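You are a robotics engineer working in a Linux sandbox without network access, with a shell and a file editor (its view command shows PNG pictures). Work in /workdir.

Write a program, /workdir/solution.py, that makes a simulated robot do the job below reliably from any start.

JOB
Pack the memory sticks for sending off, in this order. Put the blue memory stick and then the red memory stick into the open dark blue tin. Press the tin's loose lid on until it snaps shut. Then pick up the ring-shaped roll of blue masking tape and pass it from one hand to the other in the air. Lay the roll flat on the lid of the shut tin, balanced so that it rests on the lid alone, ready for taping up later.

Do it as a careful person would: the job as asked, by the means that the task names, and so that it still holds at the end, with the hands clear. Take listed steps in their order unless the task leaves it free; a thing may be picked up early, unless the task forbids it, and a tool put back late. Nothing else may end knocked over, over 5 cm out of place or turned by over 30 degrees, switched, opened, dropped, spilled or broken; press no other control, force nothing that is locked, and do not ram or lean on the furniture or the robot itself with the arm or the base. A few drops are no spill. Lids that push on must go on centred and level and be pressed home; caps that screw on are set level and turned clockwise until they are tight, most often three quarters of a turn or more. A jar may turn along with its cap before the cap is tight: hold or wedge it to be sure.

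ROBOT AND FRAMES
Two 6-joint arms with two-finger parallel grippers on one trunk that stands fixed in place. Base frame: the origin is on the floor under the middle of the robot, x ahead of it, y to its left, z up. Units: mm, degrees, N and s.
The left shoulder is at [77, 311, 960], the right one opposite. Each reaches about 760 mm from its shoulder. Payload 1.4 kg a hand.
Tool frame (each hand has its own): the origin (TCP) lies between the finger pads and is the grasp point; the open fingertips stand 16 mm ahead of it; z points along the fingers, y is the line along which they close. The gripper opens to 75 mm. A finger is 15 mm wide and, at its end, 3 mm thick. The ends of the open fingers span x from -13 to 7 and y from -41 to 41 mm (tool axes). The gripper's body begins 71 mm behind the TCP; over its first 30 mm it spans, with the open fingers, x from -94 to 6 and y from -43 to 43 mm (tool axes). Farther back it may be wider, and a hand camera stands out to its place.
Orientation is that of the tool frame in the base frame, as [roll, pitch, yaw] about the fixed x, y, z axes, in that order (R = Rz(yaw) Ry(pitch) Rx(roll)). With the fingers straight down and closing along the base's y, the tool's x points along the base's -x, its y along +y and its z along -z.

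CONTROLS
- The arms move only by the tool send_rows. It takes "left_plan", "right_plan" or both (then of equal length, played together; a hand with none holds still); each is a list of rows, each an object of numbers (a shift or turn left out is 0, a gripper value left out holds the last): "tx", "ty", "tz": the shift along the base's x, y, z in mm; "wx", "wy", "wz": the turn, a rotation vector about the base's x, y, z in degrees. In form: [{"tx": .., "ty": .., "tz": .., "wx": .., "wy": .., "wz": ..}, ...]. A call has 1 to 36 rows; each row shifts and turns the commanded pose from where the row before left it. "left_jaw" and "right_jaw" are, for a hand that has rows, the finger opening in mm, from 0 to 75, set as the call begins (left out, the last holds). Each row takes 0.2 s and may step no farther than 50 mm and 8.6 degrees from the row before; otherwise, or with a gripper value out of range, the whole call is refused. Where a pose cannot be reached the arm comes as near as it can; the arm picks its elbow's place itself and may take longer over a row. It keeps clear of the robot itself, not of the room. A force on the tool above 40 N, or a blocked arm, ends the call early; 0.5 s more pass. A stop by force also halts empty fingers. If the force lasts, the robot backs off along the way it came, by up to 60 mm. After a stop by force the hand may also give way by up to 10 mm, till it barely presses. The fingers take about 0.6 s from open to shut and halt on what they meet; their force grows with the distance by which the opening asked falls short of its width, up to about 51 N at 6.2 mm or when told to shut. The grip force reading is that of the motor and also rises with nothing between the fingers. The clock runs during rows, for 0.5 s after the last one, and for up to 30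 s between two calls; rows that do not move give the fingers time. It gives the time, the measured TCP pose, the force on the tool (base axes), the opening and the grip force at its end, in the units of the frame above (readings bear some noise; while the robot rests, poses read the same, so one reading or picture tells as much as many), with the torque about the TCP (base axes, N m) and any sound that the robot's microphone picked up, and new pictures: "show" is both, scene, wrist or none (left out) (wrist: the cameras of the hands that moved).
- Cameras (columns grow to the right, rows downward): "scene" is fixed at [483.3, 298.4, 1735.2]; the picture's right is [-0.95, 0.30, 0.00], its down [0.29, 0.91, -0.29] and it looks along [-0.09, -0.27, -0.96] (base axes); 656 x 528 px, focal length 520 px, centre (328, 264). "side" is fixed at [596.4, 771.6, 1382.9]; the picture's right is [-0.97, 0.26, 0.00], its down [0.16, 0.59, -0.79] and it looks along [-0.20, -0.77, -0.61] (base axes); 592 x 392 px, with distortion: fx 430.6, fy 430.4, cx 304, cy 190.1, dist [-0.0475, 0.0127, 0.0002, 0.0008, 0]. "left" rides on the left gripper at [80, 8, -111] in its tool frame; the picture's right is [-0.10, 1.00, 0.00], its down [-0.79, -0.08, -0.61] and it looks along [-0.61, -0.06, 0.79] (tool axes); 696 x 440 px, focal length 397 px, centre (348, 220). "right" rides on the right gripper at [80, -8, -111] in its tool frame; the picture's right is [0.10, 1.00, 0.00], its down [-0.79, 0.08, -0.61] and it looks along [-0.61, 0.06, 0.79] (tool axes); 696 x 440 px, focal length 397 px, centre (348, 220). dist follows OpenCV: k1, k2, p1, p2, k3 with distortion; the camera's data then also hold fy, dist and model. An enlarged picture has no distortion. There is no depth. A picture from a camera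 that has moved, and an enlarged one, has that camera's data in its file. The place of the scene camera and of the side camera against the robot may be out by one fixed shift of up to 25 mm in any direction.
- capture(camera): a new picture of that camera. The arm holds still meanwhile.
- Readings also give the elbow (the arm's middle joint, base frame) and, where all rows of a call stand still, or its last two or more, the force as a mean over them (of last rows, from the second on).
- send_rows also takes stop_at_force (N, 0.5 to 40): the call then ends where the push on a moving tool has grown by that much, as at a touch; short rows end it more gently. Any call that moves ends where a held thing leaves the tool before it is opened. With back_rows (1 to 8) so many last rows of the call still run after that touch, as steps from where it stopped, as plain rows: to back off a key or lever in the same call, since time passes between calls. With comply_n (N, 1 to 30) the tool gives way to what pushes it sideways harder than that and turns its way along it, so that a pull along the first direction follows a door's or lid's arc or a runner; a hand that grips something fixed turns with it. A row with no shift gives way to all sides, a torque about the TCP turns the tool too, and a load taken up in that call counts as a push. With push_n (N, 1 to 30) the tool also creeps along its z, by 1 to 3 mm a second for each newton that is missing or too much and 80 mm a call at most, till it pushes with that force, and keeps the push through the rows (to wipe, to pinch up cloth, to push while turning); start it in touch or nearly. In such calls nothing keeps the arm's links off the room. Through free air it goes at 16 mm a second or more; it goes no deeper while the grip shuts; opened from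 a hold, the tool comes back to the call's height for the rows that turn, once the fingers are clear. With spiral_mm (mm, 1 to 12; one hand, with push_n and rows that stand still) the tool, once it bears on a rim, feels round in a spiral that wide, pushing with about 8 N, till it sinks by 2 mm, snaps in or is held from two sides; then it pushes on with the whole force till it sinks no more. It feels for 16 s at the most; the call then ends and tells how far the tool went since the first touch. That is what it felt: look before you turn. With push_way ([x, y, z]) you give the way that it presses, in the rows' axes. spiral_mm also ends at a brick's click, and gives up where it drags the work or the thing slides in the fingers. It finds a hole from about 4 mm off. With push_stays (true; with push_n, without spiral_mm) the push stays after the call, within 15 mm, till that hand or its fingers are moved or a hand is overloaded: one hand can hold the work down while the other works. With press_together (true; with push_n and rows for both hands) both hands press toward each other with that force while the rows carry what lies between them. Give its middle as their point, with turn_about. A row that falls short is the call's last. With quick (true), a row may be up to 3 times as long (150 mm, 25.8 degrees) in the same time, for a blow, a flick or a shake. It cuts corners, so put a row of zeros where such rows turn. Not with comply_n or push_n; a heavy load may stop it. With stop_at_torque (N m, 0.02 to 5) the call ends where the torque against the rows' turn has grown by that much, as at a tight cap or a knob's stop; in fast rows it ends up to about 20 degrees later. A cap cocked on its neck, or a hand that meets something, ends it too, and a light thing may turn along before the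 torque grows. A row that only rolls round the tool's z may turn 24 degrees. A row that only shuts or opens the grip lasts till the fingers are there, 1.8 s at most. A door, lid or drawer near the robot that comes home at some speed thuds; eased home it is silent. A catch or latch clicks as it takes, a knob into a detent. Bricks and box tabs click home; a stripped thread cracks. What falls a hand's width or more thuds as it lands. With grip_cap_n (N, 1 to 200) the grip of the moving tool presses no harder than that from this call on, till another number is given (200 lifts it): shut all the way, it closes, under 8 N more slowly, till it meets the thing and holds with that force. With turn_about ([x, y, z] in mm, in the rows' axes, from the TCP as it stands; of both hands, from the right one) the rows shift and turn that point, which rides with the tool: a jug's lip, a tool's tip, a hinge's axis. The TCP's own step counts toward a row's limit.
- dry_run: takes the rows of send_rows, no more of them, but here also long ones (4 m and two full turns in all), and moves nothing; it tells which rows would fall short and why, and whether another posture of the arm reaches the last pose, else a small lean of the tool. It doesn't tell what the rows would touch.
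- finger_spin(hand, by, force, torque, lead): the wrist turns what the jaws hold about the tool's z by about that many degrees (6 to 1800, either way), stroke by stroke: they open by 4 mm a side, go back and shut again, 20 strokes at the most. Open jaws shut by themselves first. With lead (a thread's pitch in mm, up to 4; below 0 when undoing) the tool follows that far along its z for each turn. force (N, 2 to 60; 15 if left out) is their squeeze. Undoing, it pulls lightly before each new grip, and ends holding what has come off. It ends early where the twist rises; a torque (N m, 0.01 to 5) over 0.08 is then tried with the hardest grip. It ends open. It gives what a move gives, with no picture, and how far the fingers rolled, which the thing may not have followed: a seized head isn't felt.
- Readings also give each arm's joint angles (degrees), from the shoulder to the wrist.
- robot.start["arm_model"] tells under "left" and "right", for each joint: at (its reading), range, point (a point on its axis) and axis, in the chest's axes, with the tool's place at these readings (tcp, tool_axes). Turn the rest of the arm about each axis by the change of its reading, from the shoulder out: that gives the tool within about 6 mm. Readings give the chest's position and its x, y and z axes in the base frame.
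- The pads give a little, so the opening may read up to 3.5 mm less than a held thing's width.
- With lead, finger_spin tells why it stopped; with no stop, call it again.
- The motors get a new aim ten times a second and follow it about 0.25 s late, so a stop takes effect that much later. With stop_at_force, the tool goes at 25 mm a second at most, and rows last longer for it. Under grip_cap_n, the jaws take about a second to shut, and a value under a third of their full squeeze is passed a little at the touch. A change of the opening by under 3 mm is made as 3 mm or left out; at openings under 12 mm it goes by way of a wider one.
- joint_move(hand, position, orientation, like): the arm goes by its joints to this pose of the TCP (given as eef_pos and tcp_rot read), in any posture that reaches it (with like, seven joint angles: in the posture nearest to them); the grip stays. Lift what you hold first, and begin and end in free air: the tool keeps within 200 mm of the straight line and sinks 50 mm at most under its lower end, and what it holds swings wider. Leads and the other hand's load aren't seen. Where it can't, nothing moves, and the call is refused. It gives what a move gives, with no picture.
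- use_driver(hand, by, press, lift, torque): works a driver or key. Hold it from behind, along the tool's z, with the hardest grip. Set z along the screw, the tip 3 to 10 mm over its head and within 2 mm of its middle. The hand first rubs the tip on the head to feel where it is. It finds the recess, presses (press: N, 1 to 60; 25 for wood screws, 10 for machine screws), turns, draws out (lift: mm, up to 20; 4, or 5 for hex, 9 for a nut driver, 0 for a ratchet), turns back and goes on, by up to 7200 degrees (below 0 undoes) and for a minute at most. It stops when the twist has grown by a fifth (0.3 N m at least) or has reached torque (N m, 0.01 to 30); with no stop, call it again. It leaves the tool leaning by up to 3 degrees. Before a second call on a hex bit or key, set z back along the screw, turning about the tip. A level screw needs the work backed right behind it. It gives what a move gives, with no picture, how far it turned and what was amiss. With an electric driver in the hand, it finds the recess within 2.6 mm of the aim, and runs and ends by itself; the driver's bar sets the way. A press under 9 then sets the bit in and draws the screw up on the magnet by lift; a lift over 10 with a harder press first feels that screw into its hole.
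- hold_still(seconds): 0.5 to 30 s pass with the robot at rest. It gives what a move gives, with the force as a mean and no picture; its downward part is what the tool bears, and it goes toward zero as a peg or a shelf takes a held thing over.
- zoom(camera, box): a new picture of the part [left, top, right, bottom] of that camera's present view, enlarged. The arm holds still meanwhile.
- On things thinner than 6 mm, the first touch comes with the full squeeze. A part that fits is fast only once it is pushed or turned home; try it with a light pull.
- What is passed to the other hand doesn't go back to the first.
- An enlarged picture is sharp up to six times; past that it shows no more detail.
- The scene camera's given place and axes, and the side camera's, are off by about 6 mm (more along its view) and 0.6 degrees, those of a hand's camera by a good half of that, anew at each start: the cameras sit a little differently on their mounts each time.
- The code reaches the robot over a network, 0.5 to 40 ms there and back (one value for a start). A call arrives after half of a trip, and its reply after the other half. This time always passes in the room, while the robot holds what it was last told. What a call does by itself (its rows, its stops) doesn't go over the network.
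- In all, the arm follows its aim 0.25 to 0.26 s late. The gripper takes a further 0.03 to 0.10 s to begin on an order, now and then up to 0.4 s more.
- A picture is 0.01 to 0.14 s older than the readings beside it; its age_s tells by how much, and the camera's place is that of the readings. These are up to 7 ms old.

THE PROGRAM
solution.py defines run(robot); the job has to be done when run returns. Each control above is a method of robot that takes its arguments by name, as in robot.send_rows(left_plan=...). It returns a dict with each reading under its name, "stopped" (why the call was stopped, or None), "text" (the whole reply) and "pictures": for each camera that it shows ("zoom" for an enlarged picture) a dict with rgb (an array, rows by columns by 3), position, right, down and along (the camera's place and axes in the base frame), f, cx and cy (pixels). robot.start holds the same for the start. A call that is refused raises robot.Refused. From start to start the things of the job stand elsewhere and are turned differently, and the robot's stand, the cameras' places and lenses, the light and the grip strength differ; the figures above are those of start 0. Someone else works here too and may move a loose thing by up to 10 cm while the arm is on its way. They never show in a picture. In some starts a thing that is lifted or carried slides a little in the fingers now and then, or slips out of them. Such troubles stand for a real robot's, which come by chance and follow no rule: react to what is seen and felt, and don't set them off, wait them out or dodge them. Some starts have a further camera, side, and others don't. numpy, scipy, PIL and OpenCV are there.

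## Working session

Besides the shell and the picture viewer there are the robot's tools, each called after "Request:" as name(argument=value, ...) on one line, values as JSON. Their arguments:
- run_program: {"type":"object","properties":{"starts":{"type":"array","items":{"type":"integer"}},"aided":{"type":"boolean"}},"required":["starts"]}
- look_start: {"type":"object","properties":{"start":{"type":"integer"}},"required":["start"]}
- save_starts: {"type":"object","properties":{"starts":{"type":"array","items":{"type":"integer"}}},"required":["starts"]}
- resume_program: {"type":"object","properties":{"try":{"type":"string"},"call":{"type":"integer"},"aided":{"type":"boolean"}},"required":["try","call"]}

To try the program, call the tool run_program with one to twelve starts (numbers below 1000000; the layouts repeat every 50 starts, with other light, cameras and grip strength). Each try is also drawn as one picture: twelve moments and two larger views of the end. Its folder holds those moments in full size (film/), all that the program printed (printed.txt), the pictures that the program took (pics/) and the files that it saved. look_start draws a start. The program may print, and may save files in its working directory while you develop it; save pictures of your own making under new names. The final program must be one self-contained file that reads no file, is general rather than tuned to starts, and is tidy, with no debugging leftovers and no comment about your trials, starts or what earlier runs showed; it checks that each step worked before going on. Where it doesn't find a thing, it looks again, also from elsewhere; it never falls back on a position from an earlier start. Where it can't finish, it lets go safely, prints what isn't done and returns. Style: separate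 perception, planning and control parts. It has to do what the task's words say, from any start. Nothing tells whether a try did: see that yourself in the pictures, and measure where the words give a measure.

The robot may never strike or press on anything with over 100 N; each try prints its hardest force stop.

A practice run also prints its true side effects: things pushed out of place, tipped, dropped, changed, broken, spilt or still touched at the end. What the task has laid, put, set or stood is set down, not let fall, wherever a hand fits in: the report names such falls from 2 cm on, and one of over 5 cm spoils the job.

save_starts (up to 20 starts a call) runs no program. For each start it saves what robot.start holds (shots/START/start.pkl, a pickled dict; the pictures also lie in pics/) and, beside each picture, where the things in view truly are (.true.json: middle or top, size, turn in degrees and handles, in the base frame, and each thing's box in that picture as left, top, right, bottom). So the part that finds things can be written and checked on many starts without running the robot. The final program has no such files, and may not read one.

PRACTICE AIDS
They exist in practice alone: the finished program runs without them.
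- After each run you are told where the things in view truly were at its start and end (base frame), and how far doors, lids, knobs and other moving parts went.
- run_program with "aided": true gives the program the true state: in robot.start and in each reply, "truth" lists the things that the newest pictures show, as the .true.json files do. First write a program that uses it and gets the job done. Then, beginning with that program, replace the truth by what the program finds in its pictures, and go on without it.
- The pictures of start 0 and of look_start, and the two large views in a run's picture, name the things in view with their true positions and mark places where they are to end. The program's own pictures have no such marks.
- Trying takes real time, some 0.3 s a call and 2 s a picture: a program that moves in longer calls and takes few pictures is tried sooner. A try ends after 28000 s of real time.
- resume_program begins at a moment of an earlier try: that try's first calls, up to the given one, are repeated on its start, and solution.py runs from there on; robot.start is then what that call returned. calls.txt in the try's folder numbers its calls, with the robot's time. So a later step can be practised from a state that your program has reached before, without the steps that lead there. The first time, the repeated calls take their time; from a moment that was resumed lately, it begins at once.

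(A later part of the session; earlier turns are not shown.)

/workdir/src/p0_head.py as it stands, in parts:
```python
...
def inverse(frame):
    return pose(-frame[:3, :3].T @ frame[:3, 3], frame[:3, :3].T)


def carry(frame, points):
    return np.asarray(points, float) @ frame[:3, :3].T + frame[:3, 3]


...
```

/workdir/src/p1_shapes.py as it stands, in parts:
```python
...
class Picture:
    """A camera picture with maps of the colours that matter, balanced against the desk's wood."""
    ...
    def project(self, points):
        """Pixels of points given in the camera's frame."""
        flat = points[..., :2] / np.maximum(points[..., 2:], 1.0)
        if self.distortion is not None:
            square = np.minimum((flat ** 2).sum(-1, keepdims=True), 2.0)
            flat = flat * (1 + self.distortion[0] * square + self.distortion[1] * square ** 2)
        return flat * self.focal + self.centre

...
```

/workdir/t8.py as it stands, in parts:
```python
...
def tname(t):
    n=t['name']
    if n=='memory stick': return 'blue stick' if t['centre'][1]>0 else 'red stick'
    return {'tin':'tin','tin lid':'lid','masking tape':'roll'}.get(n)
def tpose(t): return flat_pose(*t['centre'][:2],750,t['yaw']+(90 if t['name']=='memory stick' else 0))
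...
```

```bash
cd /workdir; cat src/p0_head.py src/p1_shapes.py
```

```text
"""Pack two memory sticks into a tin, press its lid on and lay a roll of tape on the lid.

Units: mm, degrees, N.  Poses are 4 x 4 matrices in the base frame unless named otherwise.
Parts: geometry, perception, planning, control, and the job itself.
"""
import itertools
from dataclasses import dataclass

import cv2
import numpy as np
from scipy.spatial.transform import Rotation

HANDS = ("left", "right")


class StepFailed(Exception):
    """A step did not work; the text says why."""


# ======================================================================================
# Geometry
# ======================================================================================

def turn(vector):
    """Rotation matrix of a rotation vector."""
    return cv2.Rodrigues(np.radians(np.asarray(vector, float)))[0]


def turn_vector(matrix):
    return Rotation.from_matrix(matrix).as_rotvec(degrees=True)


def pose(position=(0, 0, 0), rotation=None):
    result = np.eye(4)
    result[:3, 3] = position
    if rotation is not None:
        result[:3, :3] = rotation
    return result


def flat_pose(x, y, z, yaw):
    return pose((x, y, z), turn((0, 0, yaw)))


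def inverse(frame):
    return pose(-frame[:3, :3].T @ frame[:3, 3], frame[:3, :3].T)


def carry(frame, points):
    return np.asarray(points, float) @ frame[:3, :3].T + frame[:3, 3]


def nudged(frame, change):
    """The frame shifted by change[:3] and turned about its own origin by change[3:]."""
    return pose(frame[:3, 3] + change[:3], turn(change[3:]) @ frame[:3, :3])


def shifted(frame, shift):
    return pose(frame[:3, 3] + shift, frame[:3, :3])


def raised(frame, height):
    return shifted(frame, (0, 0, height))


def difference(goal, frame):
    """The change that nudges frame onto goal."""
    return np.r_[goal[:3, 3] - frame[:3, 3], turn_vector(goal[:3, :3] @ frame[:3, :3].T)]


def yaw_of(frame):
    return np.degrees(np.arctan2(frame[1, 0], frame[0, 0]))


def tilt_of(frame):
    return np.degrees(np.arccos(min(1.0, abs(frame[2, 2]))))


def wrap(angle, period=360):
    return (angle + period / 2) % period - period / 2


def length(vector):
    return float(np.linalg.norm(vector))


def rounded_loop(size_x, size_y, radius, z, spacing=2.0):
    """Points and outward normals round a rounded rectangle (a circle if radius is half the size)."""
    points, normals = [], []
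    half = np.array([size_x, size_y]) / 2 - radius
    corners = half * np.array([(1, 1), (-1, 1), (-1, -1), (1, -1)])
    for k, corner in enumerate(corners):
        count = max(2, round(radius * np.pi / 2 / spacing))
        for angle in np.pi / 2 * (k + (np.arange(count) + 0.5) / count):
            normals.append((np.cos(angle), np.sin(angle)))
            points.append(corner + radius * np.array(normals[-1]))
        side = np.round([np.cos(np.pi / 2 * (k + 1)), np.sin(np.pi / 2 * (k + 1))])
        edge = corners[(k + 1) % 4] - corner
        count = round(length(edge) / spacing)
        for part in (np.arange(count) + 0.5) / max(count, 1):
            normals.append(side)
            points.append(corner + radius * side + part * edge)
    column = np.ones((len(points), 1))
    return np.hstack([points, z * column]), np.hstack([normals, 0 * column])


def rounded_solid(size_x, size_y, radius, levels, spacing=2.0):
    """Surface points of an upright solid; levels are (inset, z)."""
    return np.vstack([rounded_loop(size_x - 2 * inset, size_y - 2 * inset,
                                   max(radius - inset, 0.1), z, spacing)[0] for inset, z in levels])


class Kinematics:
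    """Closed-form model of one arm, with its link sizes taken from the robot's own description."""

    MOVING = [0, 1, 3, 4, 5, 6]

    def __init__(self, model, chest):
        points = np.array(model["point"]) + chest
        axes = np.array(model["axis"])
        upper, fore = points[3] - points[1], points[4] - points[3]
        wrist = points[5] + axes[5] * ((points[4] - points[5]) @ axes[5])
        self.base = np.array([*points[0][:2], 0.0])
        self.sign = np.sign(axes[0][2])
        self.shoulder = np.array([length(points[1][:2] - points[0][:2]), 0, points[1][2]])
        self.links = length(upper), length(fore), length(wrist - points[4])
        self.crook = model["at"][3] - np.degrees(np.arccos(upper @ fore / length(upper) / length(fore)))
        self.wrist = np.array(model["tool_axes"]) @ (wrist - chest - model["tcp"])
        self.limits = np.array(model["range"])[self.MOVING]

    def forward(self, joints):
        heading = turn((0, 0, self.sign * joints[0]))
        pitch = joints[1] + joints[2] + joints[3]
        slopes = np.radians([joints[1], joints[1] + joints[2] - self.crook, pitch])
        wrist = self.shoulder + [np.sin(slopes) @ self.links, 0, np.cos(slopes) @ self.links]
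        rotation = (heading @ turn((0, pitch, 0)) @ turn((self.sign * (joints[4] - 90), 0, 0))
                    @ turn((0, 0, self.sign * joints[5])))
        return pose(self.base + heading @ wrist - rotation @ self.wrist, rotation)

    def joints_for(self, tool):
        """Joint angles for a tool pose, or None where it is too far away."""
        upper, fore, link = self.links
        wrist = carry(tool, self.wrist) - self.base
        heading = np.degrees(np.arctan2(wrist[1], wrist[0]))
        local = turn((0, 0, -heading)) @ tool[:3, :3]
        pitch = np.arctan2(local[0, 2], local[2, 2]) % (2 * np.pi)
        swing = np.degrees(np.arcsin(np.clip(-local[1, 2], -1, 1)))
        roll = np.degrees(np.arctan2(local[1, 0], local[1, 1]))
        out = np.hypot(wrist[0], wrist[1]) - self.shoulder[0] - link * np.sin(pitch)
        up = wrist[2] - self.shoulder[2] - link * np.cos(pitch)
        cosine = (out ** 2 + up ** 2 - upper ** 2 - fore ** 2) / (2 * upper * fore)
        if abs(cosine) > 1:
            return None
        bend = np.arccos(cosine)
        lift = np.degrees(np.arctan2(out, up) - np.arctan2(fore * np.sin(bend), upper + fore * cosine))
        elbow = np.degrees(bend) + self.crook
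        return np.array([self.sign * heading, lift, elbow, np.degrees(pitch) - lift - elbow,
                         90 + self.sign * swing, self.sign * roll])

    def slack(self, tool):
        """Degrees left to the nearest joint limit or to a straight elbow; below 0 if out of reach."""
        joints = self.joints_for(tool)
        if joints is None:
            return -99.0
        return min((joints - self.limits[:, 0]).min(), (self.limits[:, 1] - joints).min(),
                   (joints[2] - self.crook - 8) / 2)


# ======================================================================================
# Perception: what the things and the gripper look like
# ======================================================================================

NOMINAL_DESK_Z = 750.0      # first guess only: the hand cameras measure it
TIP_Z = 16.0                # fingertips ahead of the TCP
OPEN = 75.0


@dataclass
class Line:
    """A line on a thing that shows in pictures."""
    points: np.ndarray
    normals: np.ndarray
    kind: str               # "border" of the thing's colour, any "step", or a bright "ridge"
    facing: int = 0         # 1 or -1: seen only where its normal faces to or from the camera
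    spread: float = 0.15    # how well the model knows its place


@dataclass
class Shape:
    """A thing, with its origin in the middle of its underside and x along its length."""
    size: tuple
    body: np.ndarray
    colour: str
    lines: tuple = ()
    outline: bool = True    # whether the silhouette of body is a dependable line
    period: int = 360       # it looks the same when turned by this; 0 if round


def make_stick(colour):
    """The coloured body lies toward +x; the metal plug takes the other 12 mm."""
    body = rounded_solid(43.5, 17.6, 1.7, [(1, 0), (0, 1), (0, 6.9), (1, 7.9)]) + (6, 0, 0)
    return Shape((56, 18, 8), body, colour)


def make_roll():
    points, normals = rounded_loop(82.3, 82.3, 41.15, 24.9, 3)
    return Shape((112, 112, 25), rounded_solid(111.7, 111.7, 55.85, [(0, 0), (0, 24.8)], 3), "blue",
                 (Line(points, -normals, "border"),), period=0)


SHAPES = {
    "blue stick": make_stick("blue"),
    "red stick": make_stick("red"),
    "tin": Shape((94, 59, 17), rounded_solid(94, 59, 12, [(1.5, 0), (0, 2), (0, 17)]), "dark",
                 (Line(*rounded_loop(93.6, 58.6, 12, 16.2), "border", facing=-1),
                  Line(*rounded_loop(88, 53, 9.5, 16.2), "step", facing=1, spread=0.3),
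                  Line(*rounded_loop(92.4, 57.4, 11.5, 1.5), "step", facing=1, spread=0.5)),
                 outline=False, period=180),
    "lid": Shape((96, 61, 3), rounded_solid(96, 61, 13, [(0, 0), (0, 2), (1, 3)]), "dark",
                 (Line(*rounded_loop(73.6, 40.2, 2.5, 3), "ridge", spread=0.08),)),
    "roll": make_roll(),
}
ROLL_BORE, ROLL_RADIUS = 38.0, 56.0


def finger_end(side, opening):
    """Corners of the last 21 mm of a finger, in the tool frame."""
    corners = ((5.85, 16, 2.45), (6.65, 15, 2.45), (-4.95, 16, 2.45), (6.35, -5, 6.3), (-23.1, -5, 6.3))
    return np.array([(x, side * (opening / 2 + out), z) for x, z, thick in corners for out in (0, thick)])


def finger_root(side, opening):
    corners = ((6.4, -5, 6.3), (-23.1, -5, 6.3), (7, -45, 22), (-65, -45, 22), (7, -72, 24), (-94, -72, 24))
    return np.array([(x, side * (opening / 2 + out), z) for x, z, thick in corners for out in (0, thick)])


def gripper_parts(opening):
    """Convex pieces of the gripper, in the tool frame."""
    body = np.array(list(itertools.product((7, -94), (-50, 50), (-61, -80))), float)
    return [part(side, opening) for part in (finger_end, finger_root) for side in (-1, 1)] + [body]


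# ======================================================================================
# Perception: pictures
# ======================================================================================

def soft(value, width):
    """A smooth step from 0 to 1 as value passes 0."""
    return (0.5 + 0.5 * np.tanh(value / (2 * width))).astype(np.float32)


class Picture:
    """A camera picture with maps of the colours that matter, balanced against the desk's wood."""

    def __init__(self, data, wood=None):
        left, _, right = np.linalg.svd(np.c_[data["right"], data["down"], data["along"]])
        self.pose = pose(data["position"], left @ right)
        self.focal = np.array([data["f"], data.get("fy", data["f"])])
        self.centre = np.array([data["cx"], data["cy"]])
        self.distortion = data.get("dist")
        self.rgb = np.asarray(data["rgb"], np.float32)
        self.height, self.width = self.rgb.shape[:2]
        smooth = cv2.GaussianBlur(self.rgb, (0, 0), 0.8) + 4
        r, g, b = cv2.split(smooth)
        wooden = (r > 1.03 * g) & (r < 1.5 * g) & (g > 1.15 * b) & (g < 2.2 * b) & (r > 90)
        if wooden.mean() > 0.03:
            wood = np.median(smooth[wooden], axis=0)
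        self.wood = np.array([210.0, 175.0, 115.0]) if wood is None else wood
        r, g, b = cv2.split(np.log(smooth / self.wood).astype(np.float32))
        light = (r + g + b) / 3
        self.maps = {
            "wood": soft(0.38 - (b - r), 0.06) * soft(0.3 - (r - g), 0.06) * soft(light + 1.6, 0.1)
            * soft(r - g + 0.2, 0.04) * soft(b - r + 0.7, 0.1),
            "blue": soft(b - r - 0.85, 0.1) * soft(b - g - 0.68, 0.05),
            "red": soft(r - g - 0.45, 0.08),
            "dark": np.maximum(soft(b - r - 0.6, 0.08), soft(-1.6 - light, 0.15)),
            "teal": soft(g - r - 0.3, 0.06) * soft(0.85 - (b - g), 0.06),
            "black": soft(-0.7 - light, 0.1),
        }
        self.maps["pale"] = soft(np.minimum(r, g) + 0.55, 0.15) * soft(b - r - 0.25, 0.08)

    def project(self, points):
        """Pixels of points given in the camera's frame."""
        flat = points[..., :2] / np.maximum(points[..., 2:], 1.0)
        if self.distortion is not None:
            square = np.minimum((flat ** 2).sum(-1, keepdims=True), 2.0)
            flat = flat * (1 + self.distortion[0] * square + self.distortion[1] * square ** 2)
        return flat * self.focal + self.centre

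    def cover(self, parts, margin):
        """Mask of what convex parts (camera frame) hide."""
        mask = np.zeros((self.height, self.width), np.uint8)
        for part in parts:
            if part[:, 2].min() > 5:
                cv2.fillConvexPoly(mask, cv2.convexHull(self.project(part).astype(np.int32)), 1)
        return cv2.dilate(mask, np.ones((2 * margin + 1,) * 2, np.uint8))

    def shows(self, pixels, hidden):
        inside = ((pixels > 4) & (pixels < (self.width - 4, self.height - 4))).all(1)
        columns, rows = np.where(inside[:, None], pixels, 0).astype(int).T
        return inside & (hidden[rows, columns] == 0)

    def silhouette(self, body, view, spacing=3.0):
        """Points of a convex body on its silhouette, with the outward directions in the picture."""
        pixels = self.project(carry(view, body))
        first = cv2.convexHull(pixels.astype(np.float32), returnPoints=False)[:, 0]
        second = np.roll(first, -1)
        edges = pixels[second] - pixels[first]
        sizes = np.linalg.norm(edges, axis=1) + 1e-9
        way = np.r_[0, np.cumsum(sizes)]
        spacing = max(spacing, way[-1] / 250)
        places = np.arange(spacing / 2, way[-1], spacing)
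        index = np.searchsorted(way, places) - 1
        part = ((places - way[index]) / sizes[index])[:, None]
        normals = np.c_[edges[:, 1], -edges[:, 0]] / sizes[:, None]
        normals *= np.sign((normals * (pixels[first] - pixels.mean(0))).sum())
        return body[first[index]] * (1 - part) + body[second[index]] * part, normals[index]

    def line_in_view(self, line, view):
        """The points of a line that can show, with the directions across it in the picture."""
        eye = inverse(view)[:3, 3]
        rays = eye - line.points
        facing = (rays * line.normals).sum(1) / np.linalg.norm(rays, axis=1)
        keep = line.facing * facing > 0.03 if line.facing else np.full(len(rays), eye[2] > line.points[0, 2])
        points, normals = line.points[keep], line.normals[keep]
        pixels = self.project(carry(view, points))
        along = self.project(carry(view, points + np.cross((0, 0, 1), normals))) - pixels
        across = np.c_[along[:, 1], -along[:, 0]] / (np.linalg.norm(along, axis=1)[:, None] + 1e-9)
        outward = self.project(carry(view, points + normals)) - pixels
        return points, across * np.sign((across * outward).sum(1))[:, None]

    @staticmethod
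    def _profiles(image, pixels, across, offsets, breadth):
        along = np.c_[-across[:, 1], across[:, 0]]
        total = 0
        for step in range(-breadth, breadth + 1):
            grid = pixels[:, None] + offsets[:, None] * across[:, None] + step * along[:, None] - 0.5
            total = total + cv2.remap(image, grid.astype(np.float32), None, cv2.INTER_LINEAR,
                                      borderMode=cv2.BORDER_REPLICATE)
        return total / (2 * breadth + 1)

    def seek(self, pixels, across, reach, kind, colour):
        """Where a line truly lies across each predicted pixel, and whether it was found there."""
        offsets = np.arange(-np.ceil(reach) - 4, np.ceil(reach) + 4.1, 0.5)
        values = self._profiles(self.rgb, pixels, across, offsets, 3 if kind == "step" else 1)
        if kind == "ridge":
            values = values[..., 1:].mean(2)
            strength = values[:, 8:-8] - np.maximum(values[:, 3:-13], values[:, 13:-3])
        else:
            strength = np.linalg.norm(values[:, 9:-7] - values[:, 7:-9], axis=2)
        merit = strength * np.exp(-0.5 * (offsets[8:-8] / (1.5 * reach)) ** 2)
        fitting = np.ones_like(strength)
        if kind == "border":
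            inner = self._profiles(self.maps[colour], pixels, across, offsets, 1)
            outer = (1 - inner if colour in ("blue", "red")
                     else self._profiles(self.maps["wood"], pixels, across, offsets, 1))
            fitting = inner[:, 2:-14] * outer[:, 14:-2]
        peaks = (strength[:, 1:-1] >= strength[:, :-2]) & (strength[:, 1:-1] > strength[:, 2:])
        best = (peaks * (merit * fitting)[:, 1:-1]).argmax(1) + 1
        rows = np.arange(len(best))
        before, top, after = (strength[rows, best + k] for k in (-1, 0, 1))
        fine = np.clip(0.5 * (before - after) / np.minimum(before - 2 * top + after, -1e-6), -1, 1)
        found = peaks[rows, best - 1] & (top > 3) & (fitting[rows, best] > 0.35)
        return pixels + (offsets[8:-8][best] + 0.5 * fine)[:, None] * across, found
```

```bash
cd /workdir; cat src/p2_find.py t8.py; cat exp/base.py exp/ctl.py exp/kin.py
```

```text
# ======================================================================================
# Perception: finding things roughly
# ======================================================================================

@dataclass
class Sighting:
    frame: np.ndarray
    score: float


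def outside_by(x, y, size_x, size_y, radius):
    """Signed distance to a rounded rectangle."""
    dx, dy = np.abs(x) - size_x / 2 + radius, np.abs(y) - size_y / 2 + radius
    return np.hypot(np.maximum(dx, 0), np.maximum(dy, 0)) + np.minimum(np.maximum(dx, dy), 0) - radius


class TopView:
    """A picture's colour maps as seen from straight above, on a level plane."""

    def __init__(self, picture, camera, hidden, area, z, cell):
        (x0, x1), (y0, y1) = area
        self.x, self.y = np.meshgrid(np.arange(x0, x1, cell), np.arange(y0, y1, cell))
        self.eye, self.z, self.cell = camera[:3, 3], z, cell
        points = carry(inverse(camera), np.dstack([self.x, self.y, np.full_like(self.x, z)]))
        grid = (picture.project(points) - 0.5).astype(np.float32)
        self.seen = cv2.remap((hidden == 0).astype(np.float32), grid, None, cv2.INTER_NEAREST)
        self.seen[points[..., 2] < 30] = 0
        self.maps = {name: cv2.remap(values, grid, None, cv2.INTER_LINEAR)
                     for name, values in picture.maps.items()}

    def evidence(self, name):
        """For each region of a thing's pattern: its weight and a map from -1 (against) to 1 (for)."""
        maps, colour = self.maps, SHAPES[name].colour
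        own = maps[colour]
        if name == "roll":
            return {"face": (0.6, 2 * own - 1), "around": (0.25, 1 - 2 * own), "bore": (0.15, 1 - 2 * own)}
        around = maps["wood"] - own
        if name == "lid":
            face = 1 - 2 * maps["wood"] - 2 * maps["red"] - maps["blue"]
            return {"face": (0.4, face), "band": (0.3, 2 * maps["red"] - 1), "around": (0.3, around)}
        if name == "tin":
            return {"face": (0.55, own + maps["red"] - maps["wood"]), "around": (0.45, around)}
        return {"face": (0.45, 2 * own - 1), "label": (0.15, 1 - 2 * maps["wood"] - 0.5 * own),
                "plug": (0.07, 1 - 2 * maps["wood"] - 2 * own), "around": (0.33, around)}

    def pattern(self, name, yaw, smear):
        """Masks of a thing's regions; smear is where its foot shows against its top."""
        size_x, size_y, _ = SHAPES[name].size
        half = int((np.hypot(size_x, size_y) / 2 + 8 + length(smear)) / self.cell)
        x, y = np.meshgrid(*[np.arange(-half, half + 1) * self.cell] * 2)
        cos, sin = np.cos(np.radians(yaw)), np.sin(np.radians(yaw))

        def local(part):
            dx, dy = x - part * smear[0], y - part * smear[1]
            return cos * dx + sin * dy, cos * dy - sin * dx

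        def edge(u, v):
            if "stick" in name:
                return np.minimum(outside_by(u - 6, v, 44, 18, 2), outside_by(u + 22, v, 12, 12, 1))
            return outside_by(u, v, size_x, size_y, ROLL_RADIUS if name == "roll" else 12)

        u, v = local(0)
        top = edge(u, v)
        whole = np.min([edge(*local(part)) for part in (0, 0.5, 1)], axis=0)
        regions = {"face": top < -1, "around": (whole > 1.5) & (whole < 7)}
        if name == "roll":
            regions["face"] &= top > -14
            regions["bore"] = (top < -17) & (top > -26)
        elif name == "lid":
            band = outside_by(u + 32.7, v, 14.5, 48, 0)
            regions["band"] = band < -1
            regions["face"] &= band > 2
        elif name == "tin":
            regions["face"] &= top > -12
        else:
            regions["label"] = outside_by(u - 6, v, 32, 8, 0) < 0
            regions["plug"] = regions["face"] & (u < -18)
            regions["face"] &= (u > -15) & ~regions["label"]
        return regions

    def search(self, name, allowed=None):
        """The best place of a thing whose top lies in this plane."""
        shape = SHAPES[name]
        height = shape.size[2]
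        middle = np.array([self.x.mean(), self.y.mean()])
        smear = (self.eye[:2] - middle) * height / max(self.eye[2] - self.z + height, 30)
        evidence = {region: (weight, (np.clip(values, -1, 1) * self.seen).astype(np.float32))
                    for region, (weight, values) in self.evidence(name).items()}
        yaws = np.arange(0, shape.period, 10.0) if shape.period else np.zeros(1)
        scores = []
        for yaw in yaws:
            total = 0
            for region, mask in self.pattern(name, yaw, smear).items():
                weight, values = evidence[region]
                kernel = mask.astype(np.float32) * weight / max(mask.sum(), 1)
                total = total + cv2.filter2D(values, -1, kernel, borderType=cv2.BORDER_CONSTANT)
            scores.append(total if allowed is None else np.where(allowed(self.x, self.y), total, -1))
        scores = np.array(scores)
        k, row, column = np.unravel_index(scores.argmax(), scores.shape)
        before, best, after = scores[[k - 1, k, (k + 1) % len(yaws)], row, column]
        yaw = yaws[k] + 5 * (before - after) / min(before - 2 * best + after, -1e-6)
        return Sighting(flat_pose(self.x[row, column], self.y[row, column], self.z - height, yaw), float(best))
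import pickle,sys,json,time
for f in ('p0_head','p1_shapes','p2_find'): exec(open(f'src/{f}.py').read())
np.set_printoptions(precision=2,suppress=True,linewidth=170)
def tname(t):
    n=t['name']
    if n=='memory stick': return 'blue stick' if t['centre'][1]>0 else 'red stick'
    return {'tin':'tin','tin lid':'lid','masking tape':'roll'}.get(n)
def tpose(t): return flat_pose(*t['centre'][:2],750,t['yaw']+(90 if t['name']=='memory stick' else 0))
if __name__=='__main__':
  camn=sys.argv[1]
  for i in range(30):
    s=pickle.load(open(f'shots/{i}/start.pkl','rb'))
    T={tname(t):tpose(t) for c in ('scene','side') for t in json.load(open(f'shots/{i}/pics/000_{c}.true.json'))['things'] if tname(t)}
    pic=Picture(s['pictures'][camn]); hid=np.zeros((pic.height,pic.width),np.uint8); out=[]; t0=time.time(); found={}
    for n in ('roll','lid','tin','red stick','blue stick'):
        tv=TopView(pic,pic.pose,hid,((250,780),(-480,500)),750+SHAPES[n].size[2],2.0)
        def free(x,y):
            ok=np.ones(x.shape,bool)
            for m,F in found.items(): ok&=np.hypot(x-F[0,3],y-F[1,3])>45
            return ok
        r=tv.search(n,free); d=r.frame[:2,3]-T[n][:2,3]
        r2=tv.search(n,lambda x,y:free(x,y)&(np.hypot(x-r.frame[0,3],y-r.frame[1,3])>40))
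        if r.score>0.5: found[n]=r.frame
        out.append(f"{n[:4]} {r.score:.2f}/{r2.score:.2f} {d[0]:3.0f} {d[1]:3.0f} {wrap(yaw_of(r.frame)-yaw_of(T[n]),SHAPES[n].period or 1):4.0f}")
    print(i,'|'.join(out))
import numpy as np, pickle, time
from scipy.spatial.transform import Rotation as Rot
np.set_printoptions(precision=2,suppress=True,linewidth=160)
def rot(rpy): return Rot.from_euler('xyz',rpy,degrees=True).as_matrix()
def rv(v): return Rot.from_rotvec(np.array(v,float),degrees=True).as_matrix()
def rvec(R): return Rot.from_matrix(R).as_rotvec(degrees=True)
DOWN=np.diag([-1.,1,-1])
def down(yaw=0,pitch=0): return rv([0,0,yaw])@rv([0,pitch,0])@DOWN
LOG=[]
class B:
    def __init__(s,robot):
        s.r=robot; s.last=robot.start
    def rec(s,tag,rep):
        d={k:v for k,v in rep.items() if k!='pictures'}; d['tag']=tag
        d['pictures']=rep.get('pictures',{})
        LOG.append(d)
        if 'left_eef_pos' in rep: s.last=rep
        return rep
    def pose(s,h): return np.array(s.last[h+'_eef_pos']),rot(s.last[h+'_tcp_rot'])
    def rows(s,d,w,step=30,ang=7,still=0):
        n=int(max(1,np.ceil(np.linalg.norm(d)/step),np.ceil(np.linalg.norm(w)/ang)))
        return [dict(tx=d[0]/n,ty=d[1]/n,tz=d[2]/n,wx=w[0]/n,wy=w[1]/n,wz=w[2]/n) for _ in range(n)]+[{'tx':0}]*still
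    def rel(s,h,d,w=(0,0,0),step=30,still=0,tag='',**kw):
        d=[float(v) for v in d]; w=[float(v) for v in w]
        return s.rec(tag,s.r.send_rows(**{h+'_plan':s.rows(d,w,step,still=still)},**kw))
    def go(s,h,p,R,n=1,**kw):
        for i in range(n):
            p0,R0=s.pose(h)
            rep=s.rel(h,np.array(p)-p0,rvec(R@R0.T),**kw)
            p1,R1=s.pose(h)
            print('go',h,np.array(p),'err',p1-p,rvec(R1@R.T),'F',rep[h+'_contact_force'],rep['stopped'],rep['clock'])
        return rep
    def cap(s,c,tag=''): return s.rec(tag,s.r.capture(camera=c))
    def zoom(s,c,box,tag=''): return s.rec(tag,s.r.zoom(camera=c,box=[int(v) for v in box]))
    def save(s): pickle.dump(LOG,open('log.pkl','wb'))
def proj(p,P):
    d=np.array(P)-p['position']; return np.array([p['cx']+p['f']*(d@p['right'])/(d@p['along']),p['cy']+p['f']*(d@p['down'])/(d@p['along'])])
LAG=np.array([0.25,0.78,0.6,0.35,0.2,0.3])
class Arm:
    def __init__(s,b,h):
        s.b=b;s.h=h; st=b.r.start
        s.K=Kin(st['arm_model'][h],np.array(st['chest position'])) if 'arm_model' in st else None
        s.cp,s.cR=b.pose(h)
    def q(s):
        q=s.K.ik(*s.b.pose(s.h))
        return q if q is not None else np.array(s.b.last[s.h+'_joint angles'])[J6]
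    def send(s,p,R,speed=30,still=0,tag='',**kw):
        d=p-s.cp; w=rvec(R@s.cR.T)
        n=int(max(1,np.ceil(1.5*np.linalg.norm(d)/speed),np.ceil(1.5*np.linalg.norm(w)/8.2)))
        t=np.linspace(0,1,n+1); f=np.diff(t*t*(3-2*t))
        rows=[dict(zip(('tx','ty','tz','wx','wy','wz'),map(float,np.r_[d*k,w*k]))) for k in f]+[{'tx':0.}]*still
        for i in range(0,len(rows),36):
            rep=s.b.rec(tag,s.b.r.send_rows(**{s.h+'_plan':rows[i:i+36]},**kw))
        s.cp,s.cR=np.array(p,float),R
        LOG[-1]['cmd']=(s.h,s.cp,s.cR)
        if rep['stopped'] or 'out of reach' in rep['text']:
            print('STOP',rep['stopped'],[l for l in rep['text'].split('\n') if 'reach' in l]); s.cp,s.cR=s.b.pose(s.h)
        return rep
    def go(s,p,R,n=1,tol=0.5,verbose=False,**kw):
        qt=s.K.ik(p,R)
        if qt is None or qt[2]<24 or (qt<s.K.lim[:,0]+2).any() or (qt>s.K.lim[:,1]-2).any(): print('unreachable',s.h,p,qt); return None
        for i in range(n):
            q=s.q(); e=qt-q; qc=s.K.ik(s.cp,s.cR)
            if qc is None: qc=q
            lag=np.where(abs(e)>0.06,np.sign(e)*LAG,qc-q)
            rep=s.send(*s.K.fk(qt+lag),**kw)
            p1,R1=s.b.pose(s.h)
            if verbose: print('go',s.h,i,'err',p1-p,rvec(R1@R.T),'qerr',s.q()-qt,'lag',s.K.ik(s.cp,s.cR)-s.q())
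            if np.linalg.norm(p1-p)<tol: break
        return rep
class Kin:
    def __init__(s,model,chest):
        P=np.array(model['point'])+chest; A=np.array(model['axis']); at=model['at']
        tcp=np.array(model['tcp'])+chest; R=np.array(model['tool_axes']).T
        s.base=P[0][:2]; s.sign=A[0][2]
        s.r0=np.linalg.norm(P[1][:2]-s.base); s.z0=P[1][2]
        s.upper=np.linalg.norm(P[3]-P[1]); s.fore=np.linalg.norm(P[4]-P[3])
        s.crook=at[3]-np.degrees(np.arccos((P[3]-P[1])@(P[4]-P[3])/s.upper/s.fore))
        W=P[5]+A[5]*((P[4]-P[5])@A[5])
        s.link=np.linalg.norm(W-P[4]); s.off=R.T@(W-tcp)
        s.lim=np.array(model['range'])[[0,1,3,4,5,6]]
        s.mirror=s.sign
    def fk(s,q):
        h=s.sign*q[0]; H=rv([0,0,h])
        def d(a): a=np.radians(a); return np.array([np.sin(a),0,np.cos(a)])
        W=np.array([s.r0,0,s.z0])+s.upper*d(q[1])+s.fore*d(q[1]+q[2]-s.crook)+s.link*d(q[1]+q[2]+q[3])
        R=H@rv([0,q[1]+q[2]+q[3],0])@rv([s.sign*(q[4]-90),0,0])@rv([0,0,s.sign*q[5]])
        return H@W+[*s.base,0]-R@s.off,R
    def ik(s,p,R):
        W=np.array(p)+R@s.off-[*s.base,0]
        h=np.degrees(np.arctan2(W[1],W[0])); 
        a,b,c=Rot.from_matrix(rv([0,0,-h])@R).as_euler('YXZ',degrees=True)
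        a%=360
        r=np.hypot(W[0],W[1])-s.r0-s.link*np.sin(np.radians(a)); z=W[2]-s.z0-s.link*np.cos(np.radians(a))
        cb=(r*r+z*z-s.upper**2-s.fore**2)/(2*s.upper*s.fore)
        if abs(cb)>1: return None
        e=np.arccos(cb); q2=np.degrees(np.arctan2(r,z)-np.arctan2(s.fore*np.sin(e),s.upper+s.fore*np.cos(e)))
        q3=np.degrees(e)+s.crook
        return np.array([s.sign*h,q2,q3,a-q2-q3,90+s.sign*b,s.sign*c])
J6=[0,1,3,4,5,6]
```

View /workdir/start0/pics/000_scene.png

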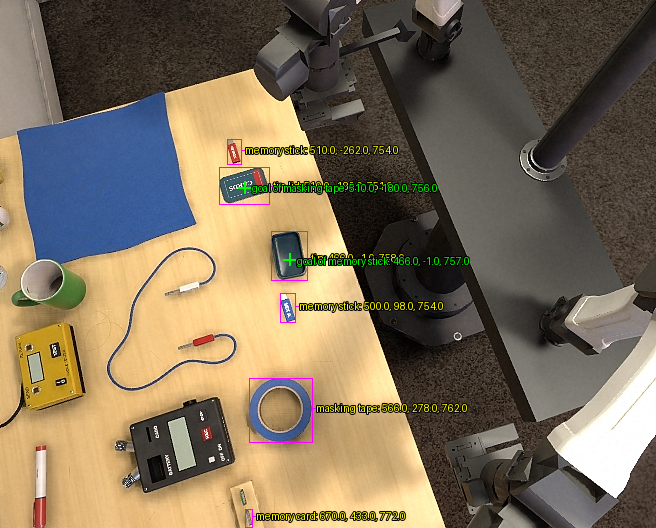

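```bash
cd /workdir; cat > t9.py <<'E'
from t8 import *
rows=[]
for i in (0,4,7,12,19,21,25,26,27,29):
    s=pickle.load(open(f'shots/{i}/start.pkl','rb'))
    T={tname(t):tpose(t) for c in ('scene','side') for t in json.load(open(f'shots/{i}/pics/000_{c}.true.json'))['things'] if tname(t)}
    pic=Picture(s['pictures']['scene'])
    col=[]
    P=[T[n][:3,3] for n in ('red stick','blue stick','lid','tin','roll')]+[T['blue stick'][:3,3]+(185,12,0)]
    for p in P:
        x,y=np.meshgrid(p[0]+np.arange(-75,75,1.2),p[1]+np.arange(-75,75,1.2))
        g=(pic.project(carry(inverse(pic.pose),np.dstack([x,y,0*x+758])))-.5).astype(np.float32)
        col.append(cv2.remap(pic.rgb,g,None,cv2.INTER_CUBIC).clip(0,255))
    rows.append(np.vstack(col))
cv2.imwrite('pics/crops.png',np.hstack(rows)[...,::-1].astype(np.uint8))
E
python3 t9.py
```

```text
(no output)
```

View /workdir/pics/crops.png

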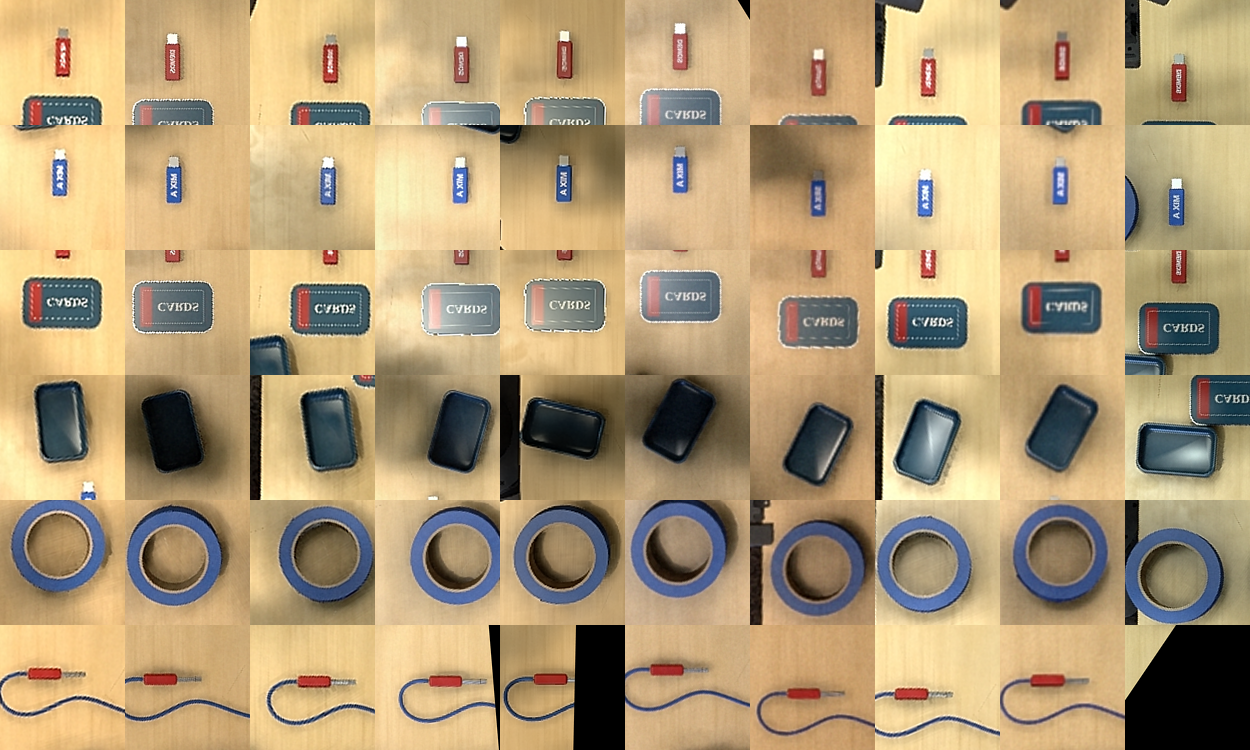

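```bash
cd /workdir; cat > t10.py <<'E'
from t8 import *
import collections
S=collections.defaultdict(list)
for i in range(30):
    s=pickle.load(open(f'shots/{i}/start.pkl','rb'))
    for c in ('scene','side','left','right'):
        pic=Picture(s['pictures'][c])
        L=np.log((cv2.GaussianBlur(pic.rgb,(0,0),0.8)+4)/pic.wood)
        for t in json.load(open(f'shots/{i}/pics/000_{c}.true.json'))['things']:
            n=tname(t)
            if not n: continue
            l,tp,r,b=[int(v) for v in t['box']]
            if l<2 or tp<2 or r>pic.width-3 or b>pic.height-3: continue
            P=L[tp:b+1,l:r+1].reshape(-1,3)
            key=P[:,0]-P[:,1] if n=='red stick' else P[:,2]-P[:,0]
            if n in('lid','tin'): m=(key>np.percentile(key,55))&(key<np.percentile(key,80))
            elif n=='roll': m=(key>np.percentile(key,70))&(key<np.percentile(key,90))
            else: m=key>np.percentile(key,85)
            v=np.median(P[m],0); S[n,'wrist' if c in HANDS else c].append([v[2]-v[0],v[2]-v[1],v[0]-v[1],v.mean()])
for k in sorted(S):
    a=np.array(S[k]); print(k,len(a),' | '.join(f"{nm} {np.percentile(a[:,j],[0,10,50,90,100])}" for j,nm in enumerate(('b-r','b-g','r-g','L'))))
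E
python3 t10.py
```

```text
Traceback (most recent call last):
  File "/workdir/t10.py", line 12, in <module>
    l,tp,r,b=[int(v) for v in t['box']]
                              ~^^^^^^^
KeyError: 'box'
```

```bash
cd /workdir; python3 -c "
import json
for t in json.load(open('shots/0/pics/000_scene.true.json'))['things'][:5]: print(t)"
```

```text
{'name': 'memory stick', 'centre': [500.0, 98.0, 754.0], 'size': [18.0, 8.0, 56.0], 'yaw': 0.0, 'tilt': 90, 'foot_top_z': [750.0, 758.0], 'box': [280, 293, 295, 322]}
{'name': 'tin', 'centre': [466.0, -1.0, 758.0], 'size': [94.0, 59.0, 17.0], 'yaw': 84.0, 'tilt': 0, 'foot_top_z': [750.0, 767.0], 'box': [271, 231, 307, 280]}
{'name': 'memory stick', 'centre': [510.0, -262.0, 754.0], 'size': [18.0, 8.0, 56.0], 'yaw': 0.0, 'tilt': 90, 'foot_top_z': [750.0, 758.0], 'box': [227, 139, 241, 164]}
{'name': 'masking tape', 'centre': [566.0, 278.0, 762.0], 'size': [112.0, 112.0, 25.0], 'yaw': -128.0, 'tilt': 0, 'foot_top_z': [750.0, 775.0], 'box': [249, 378, 312, 442]}
{'name': 'tin lid', 'centre': [510.0, -180.0, 751.0], 'size': [96.0, 61.0, 3.0], 'yaw': 0.0, 'tilt': 0, 'foot_top_z': [750.0, 753.0], 'box': [219, 167, 269, 204]}
```

```bash
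cd /workdir; sed -i "s/if not n: continue/if not n or 'box' not in t: continue/" t10.py; python3 t10.py
```

```text
('blue stick', 'scene') 30 b-r [1.11 1.2  1.39 1.47 1.71] | b-g [0.75 0.81 0.86 0.91 0.95] | r-g [-0.76 -0.58 -0.53 -0.38 -0.37] | L [-0.71 -0.62 -0.46 -0.36 -0.34]
('blue stick', 'side') 30 b-r [0.9  0.99 1.2  1.42 1.59] | b-g [0.61 0.65 0.75 0.84 0.9 ] | r-g [-0.69 -0.59 -0.46 -0.33 -0.26] | L [-0.75 -0.61 -0.43 -0.23 -0.21]
('blue stick', 'wrist') 51 b-r [1.61 1.83 1.93 2.11 2.17] | b-g [0.92 0.96 1.   1.05 1.11] | r-g [-1.12 -1.07 -0.94 -0.84 -0.67] | L [-1.1  -0.84 -0.69 -0.57 -0.4 ]
('lid', 'scene') 30 b-r [0.52 0.59 0.84 0.95 1.05] | b-g [0.31 0.34 0.43 0.47 0.49] | r-g [-0.56 -0.47 -0.4  -0.25 -0.21] | L [-0.98 -0.76 -0.66 -0.33 -0.18]
('lid', 'side') 30 b-r [0.39 0.46 0.68 0.97 1.01] | b-g [0.22 0.28 0.37 0.46 0.48] | r-g [-0.55 -0.5  -0.32 -0.18 -0.16] | L [-0.96 -0.79 -0.59  0.    0.23]
('lid', 'wrist') 39 b-r [0.78 0.81 1.07 1.21 1.28] | b-g [0.43 0.44 0.5  0.53 0.55] | r-g [-0.74 -0.68 -0.56 -0.37 -0.35] | L [-1.15 -0.99 -0.78 -0.6  -0.54]
('red stick', 'scene') 30 b-r [-0.82 -0.71 -0.57 -0.35 -0.25] | b-g [0.11 0.12 0.16 0.2  0.22] | r-g [0.46 0.53 0.72 0.83 0.93] | L [-1.04 -0.83 -0.71 -0.55 -0.44]
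('red stick', 'side') 30 b-r [-0.81 -0.77 -0.57 -0.34 -0.08] | b-g [-0.09  0.04  0.11  0.18  0.22] | r-g [0.17 0.45 0.67 0.79 0.93] | L [-0.91 -0.89 -0.78 -0.45 -0.34]
('red stick', 'wrist') 26 b-r [-1.47 -1.05 -0.84 -0.67 -0.02] | b-g [-0.13  0.02  0.2   0.24  0.25] | r-g [0.01 0.85 1.04 1.16 1.34] | L [-1.5  -1.14 -0.91 -0.74 -0.34]
('roll', 'scene') 30 b-r [0.94 1.   1.09 1.24 1.52] | b-g [0.63 0.65 0.71 0.78 0.9 ] | r-g [-0.63 -0.46 -0.38 -0.35 -0.31] | L [-0.83 -0.66 -0.49 -0.42 -0.33]
('roll', 'side') 30 b-r [0.76 0.91 1.05 1.25 1.32] | b-g [0.51 0.61 0.68 0.78 0.8 ] | r-g [-0.52 -0.49 -0.4  -0.3  -0.25] | L [-0.86 -0.75 -0.55 -0.4  -0.33]
('roll', 'wrist') 32 b-r [0.6  1.29 1.44 1.64 1.9 ] | b-g [0.4  0.78 0.85 0.91 1.04] | r-g [-0.86 -0.72 -0.59 -0.51 -0.19] | L [-1.2  -0.98 -0.81 -0.61 -0.48]
('tin', 'scene') 30 b-r [0.65 0.71 0.98 1.14 1.18] | b-g [0.37 0.39 0.48 0.52 0.55] | r-g [-0.64 -0.63 -0.49 -0.33 -0.28] | L [-2.43 -2.14 -1.06 -0.69 -0.37]
('tin', 'side') 30 b-r [0.59 0.66 0.91 1.09 1.14] | b-g [0.31 0.34 0.45 0.52 0.58] | r-g [-0.63 -0.6  -0.46 -0.3  -0.26] | L [-2.13 -1.94 -1.07 -0.67 -0.44]
('tin', 'wrist') 39 b-r [0.42 0.58 1.11 1.22 1.3 ] | b-g [0.29 0.41 0.52 0.59 0.62] | r-g [-0.71 -0.67 -0.55 -0.17 -0.13] | L [-2.29 -2.05 -1.37 -0.98 -0.85]
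```

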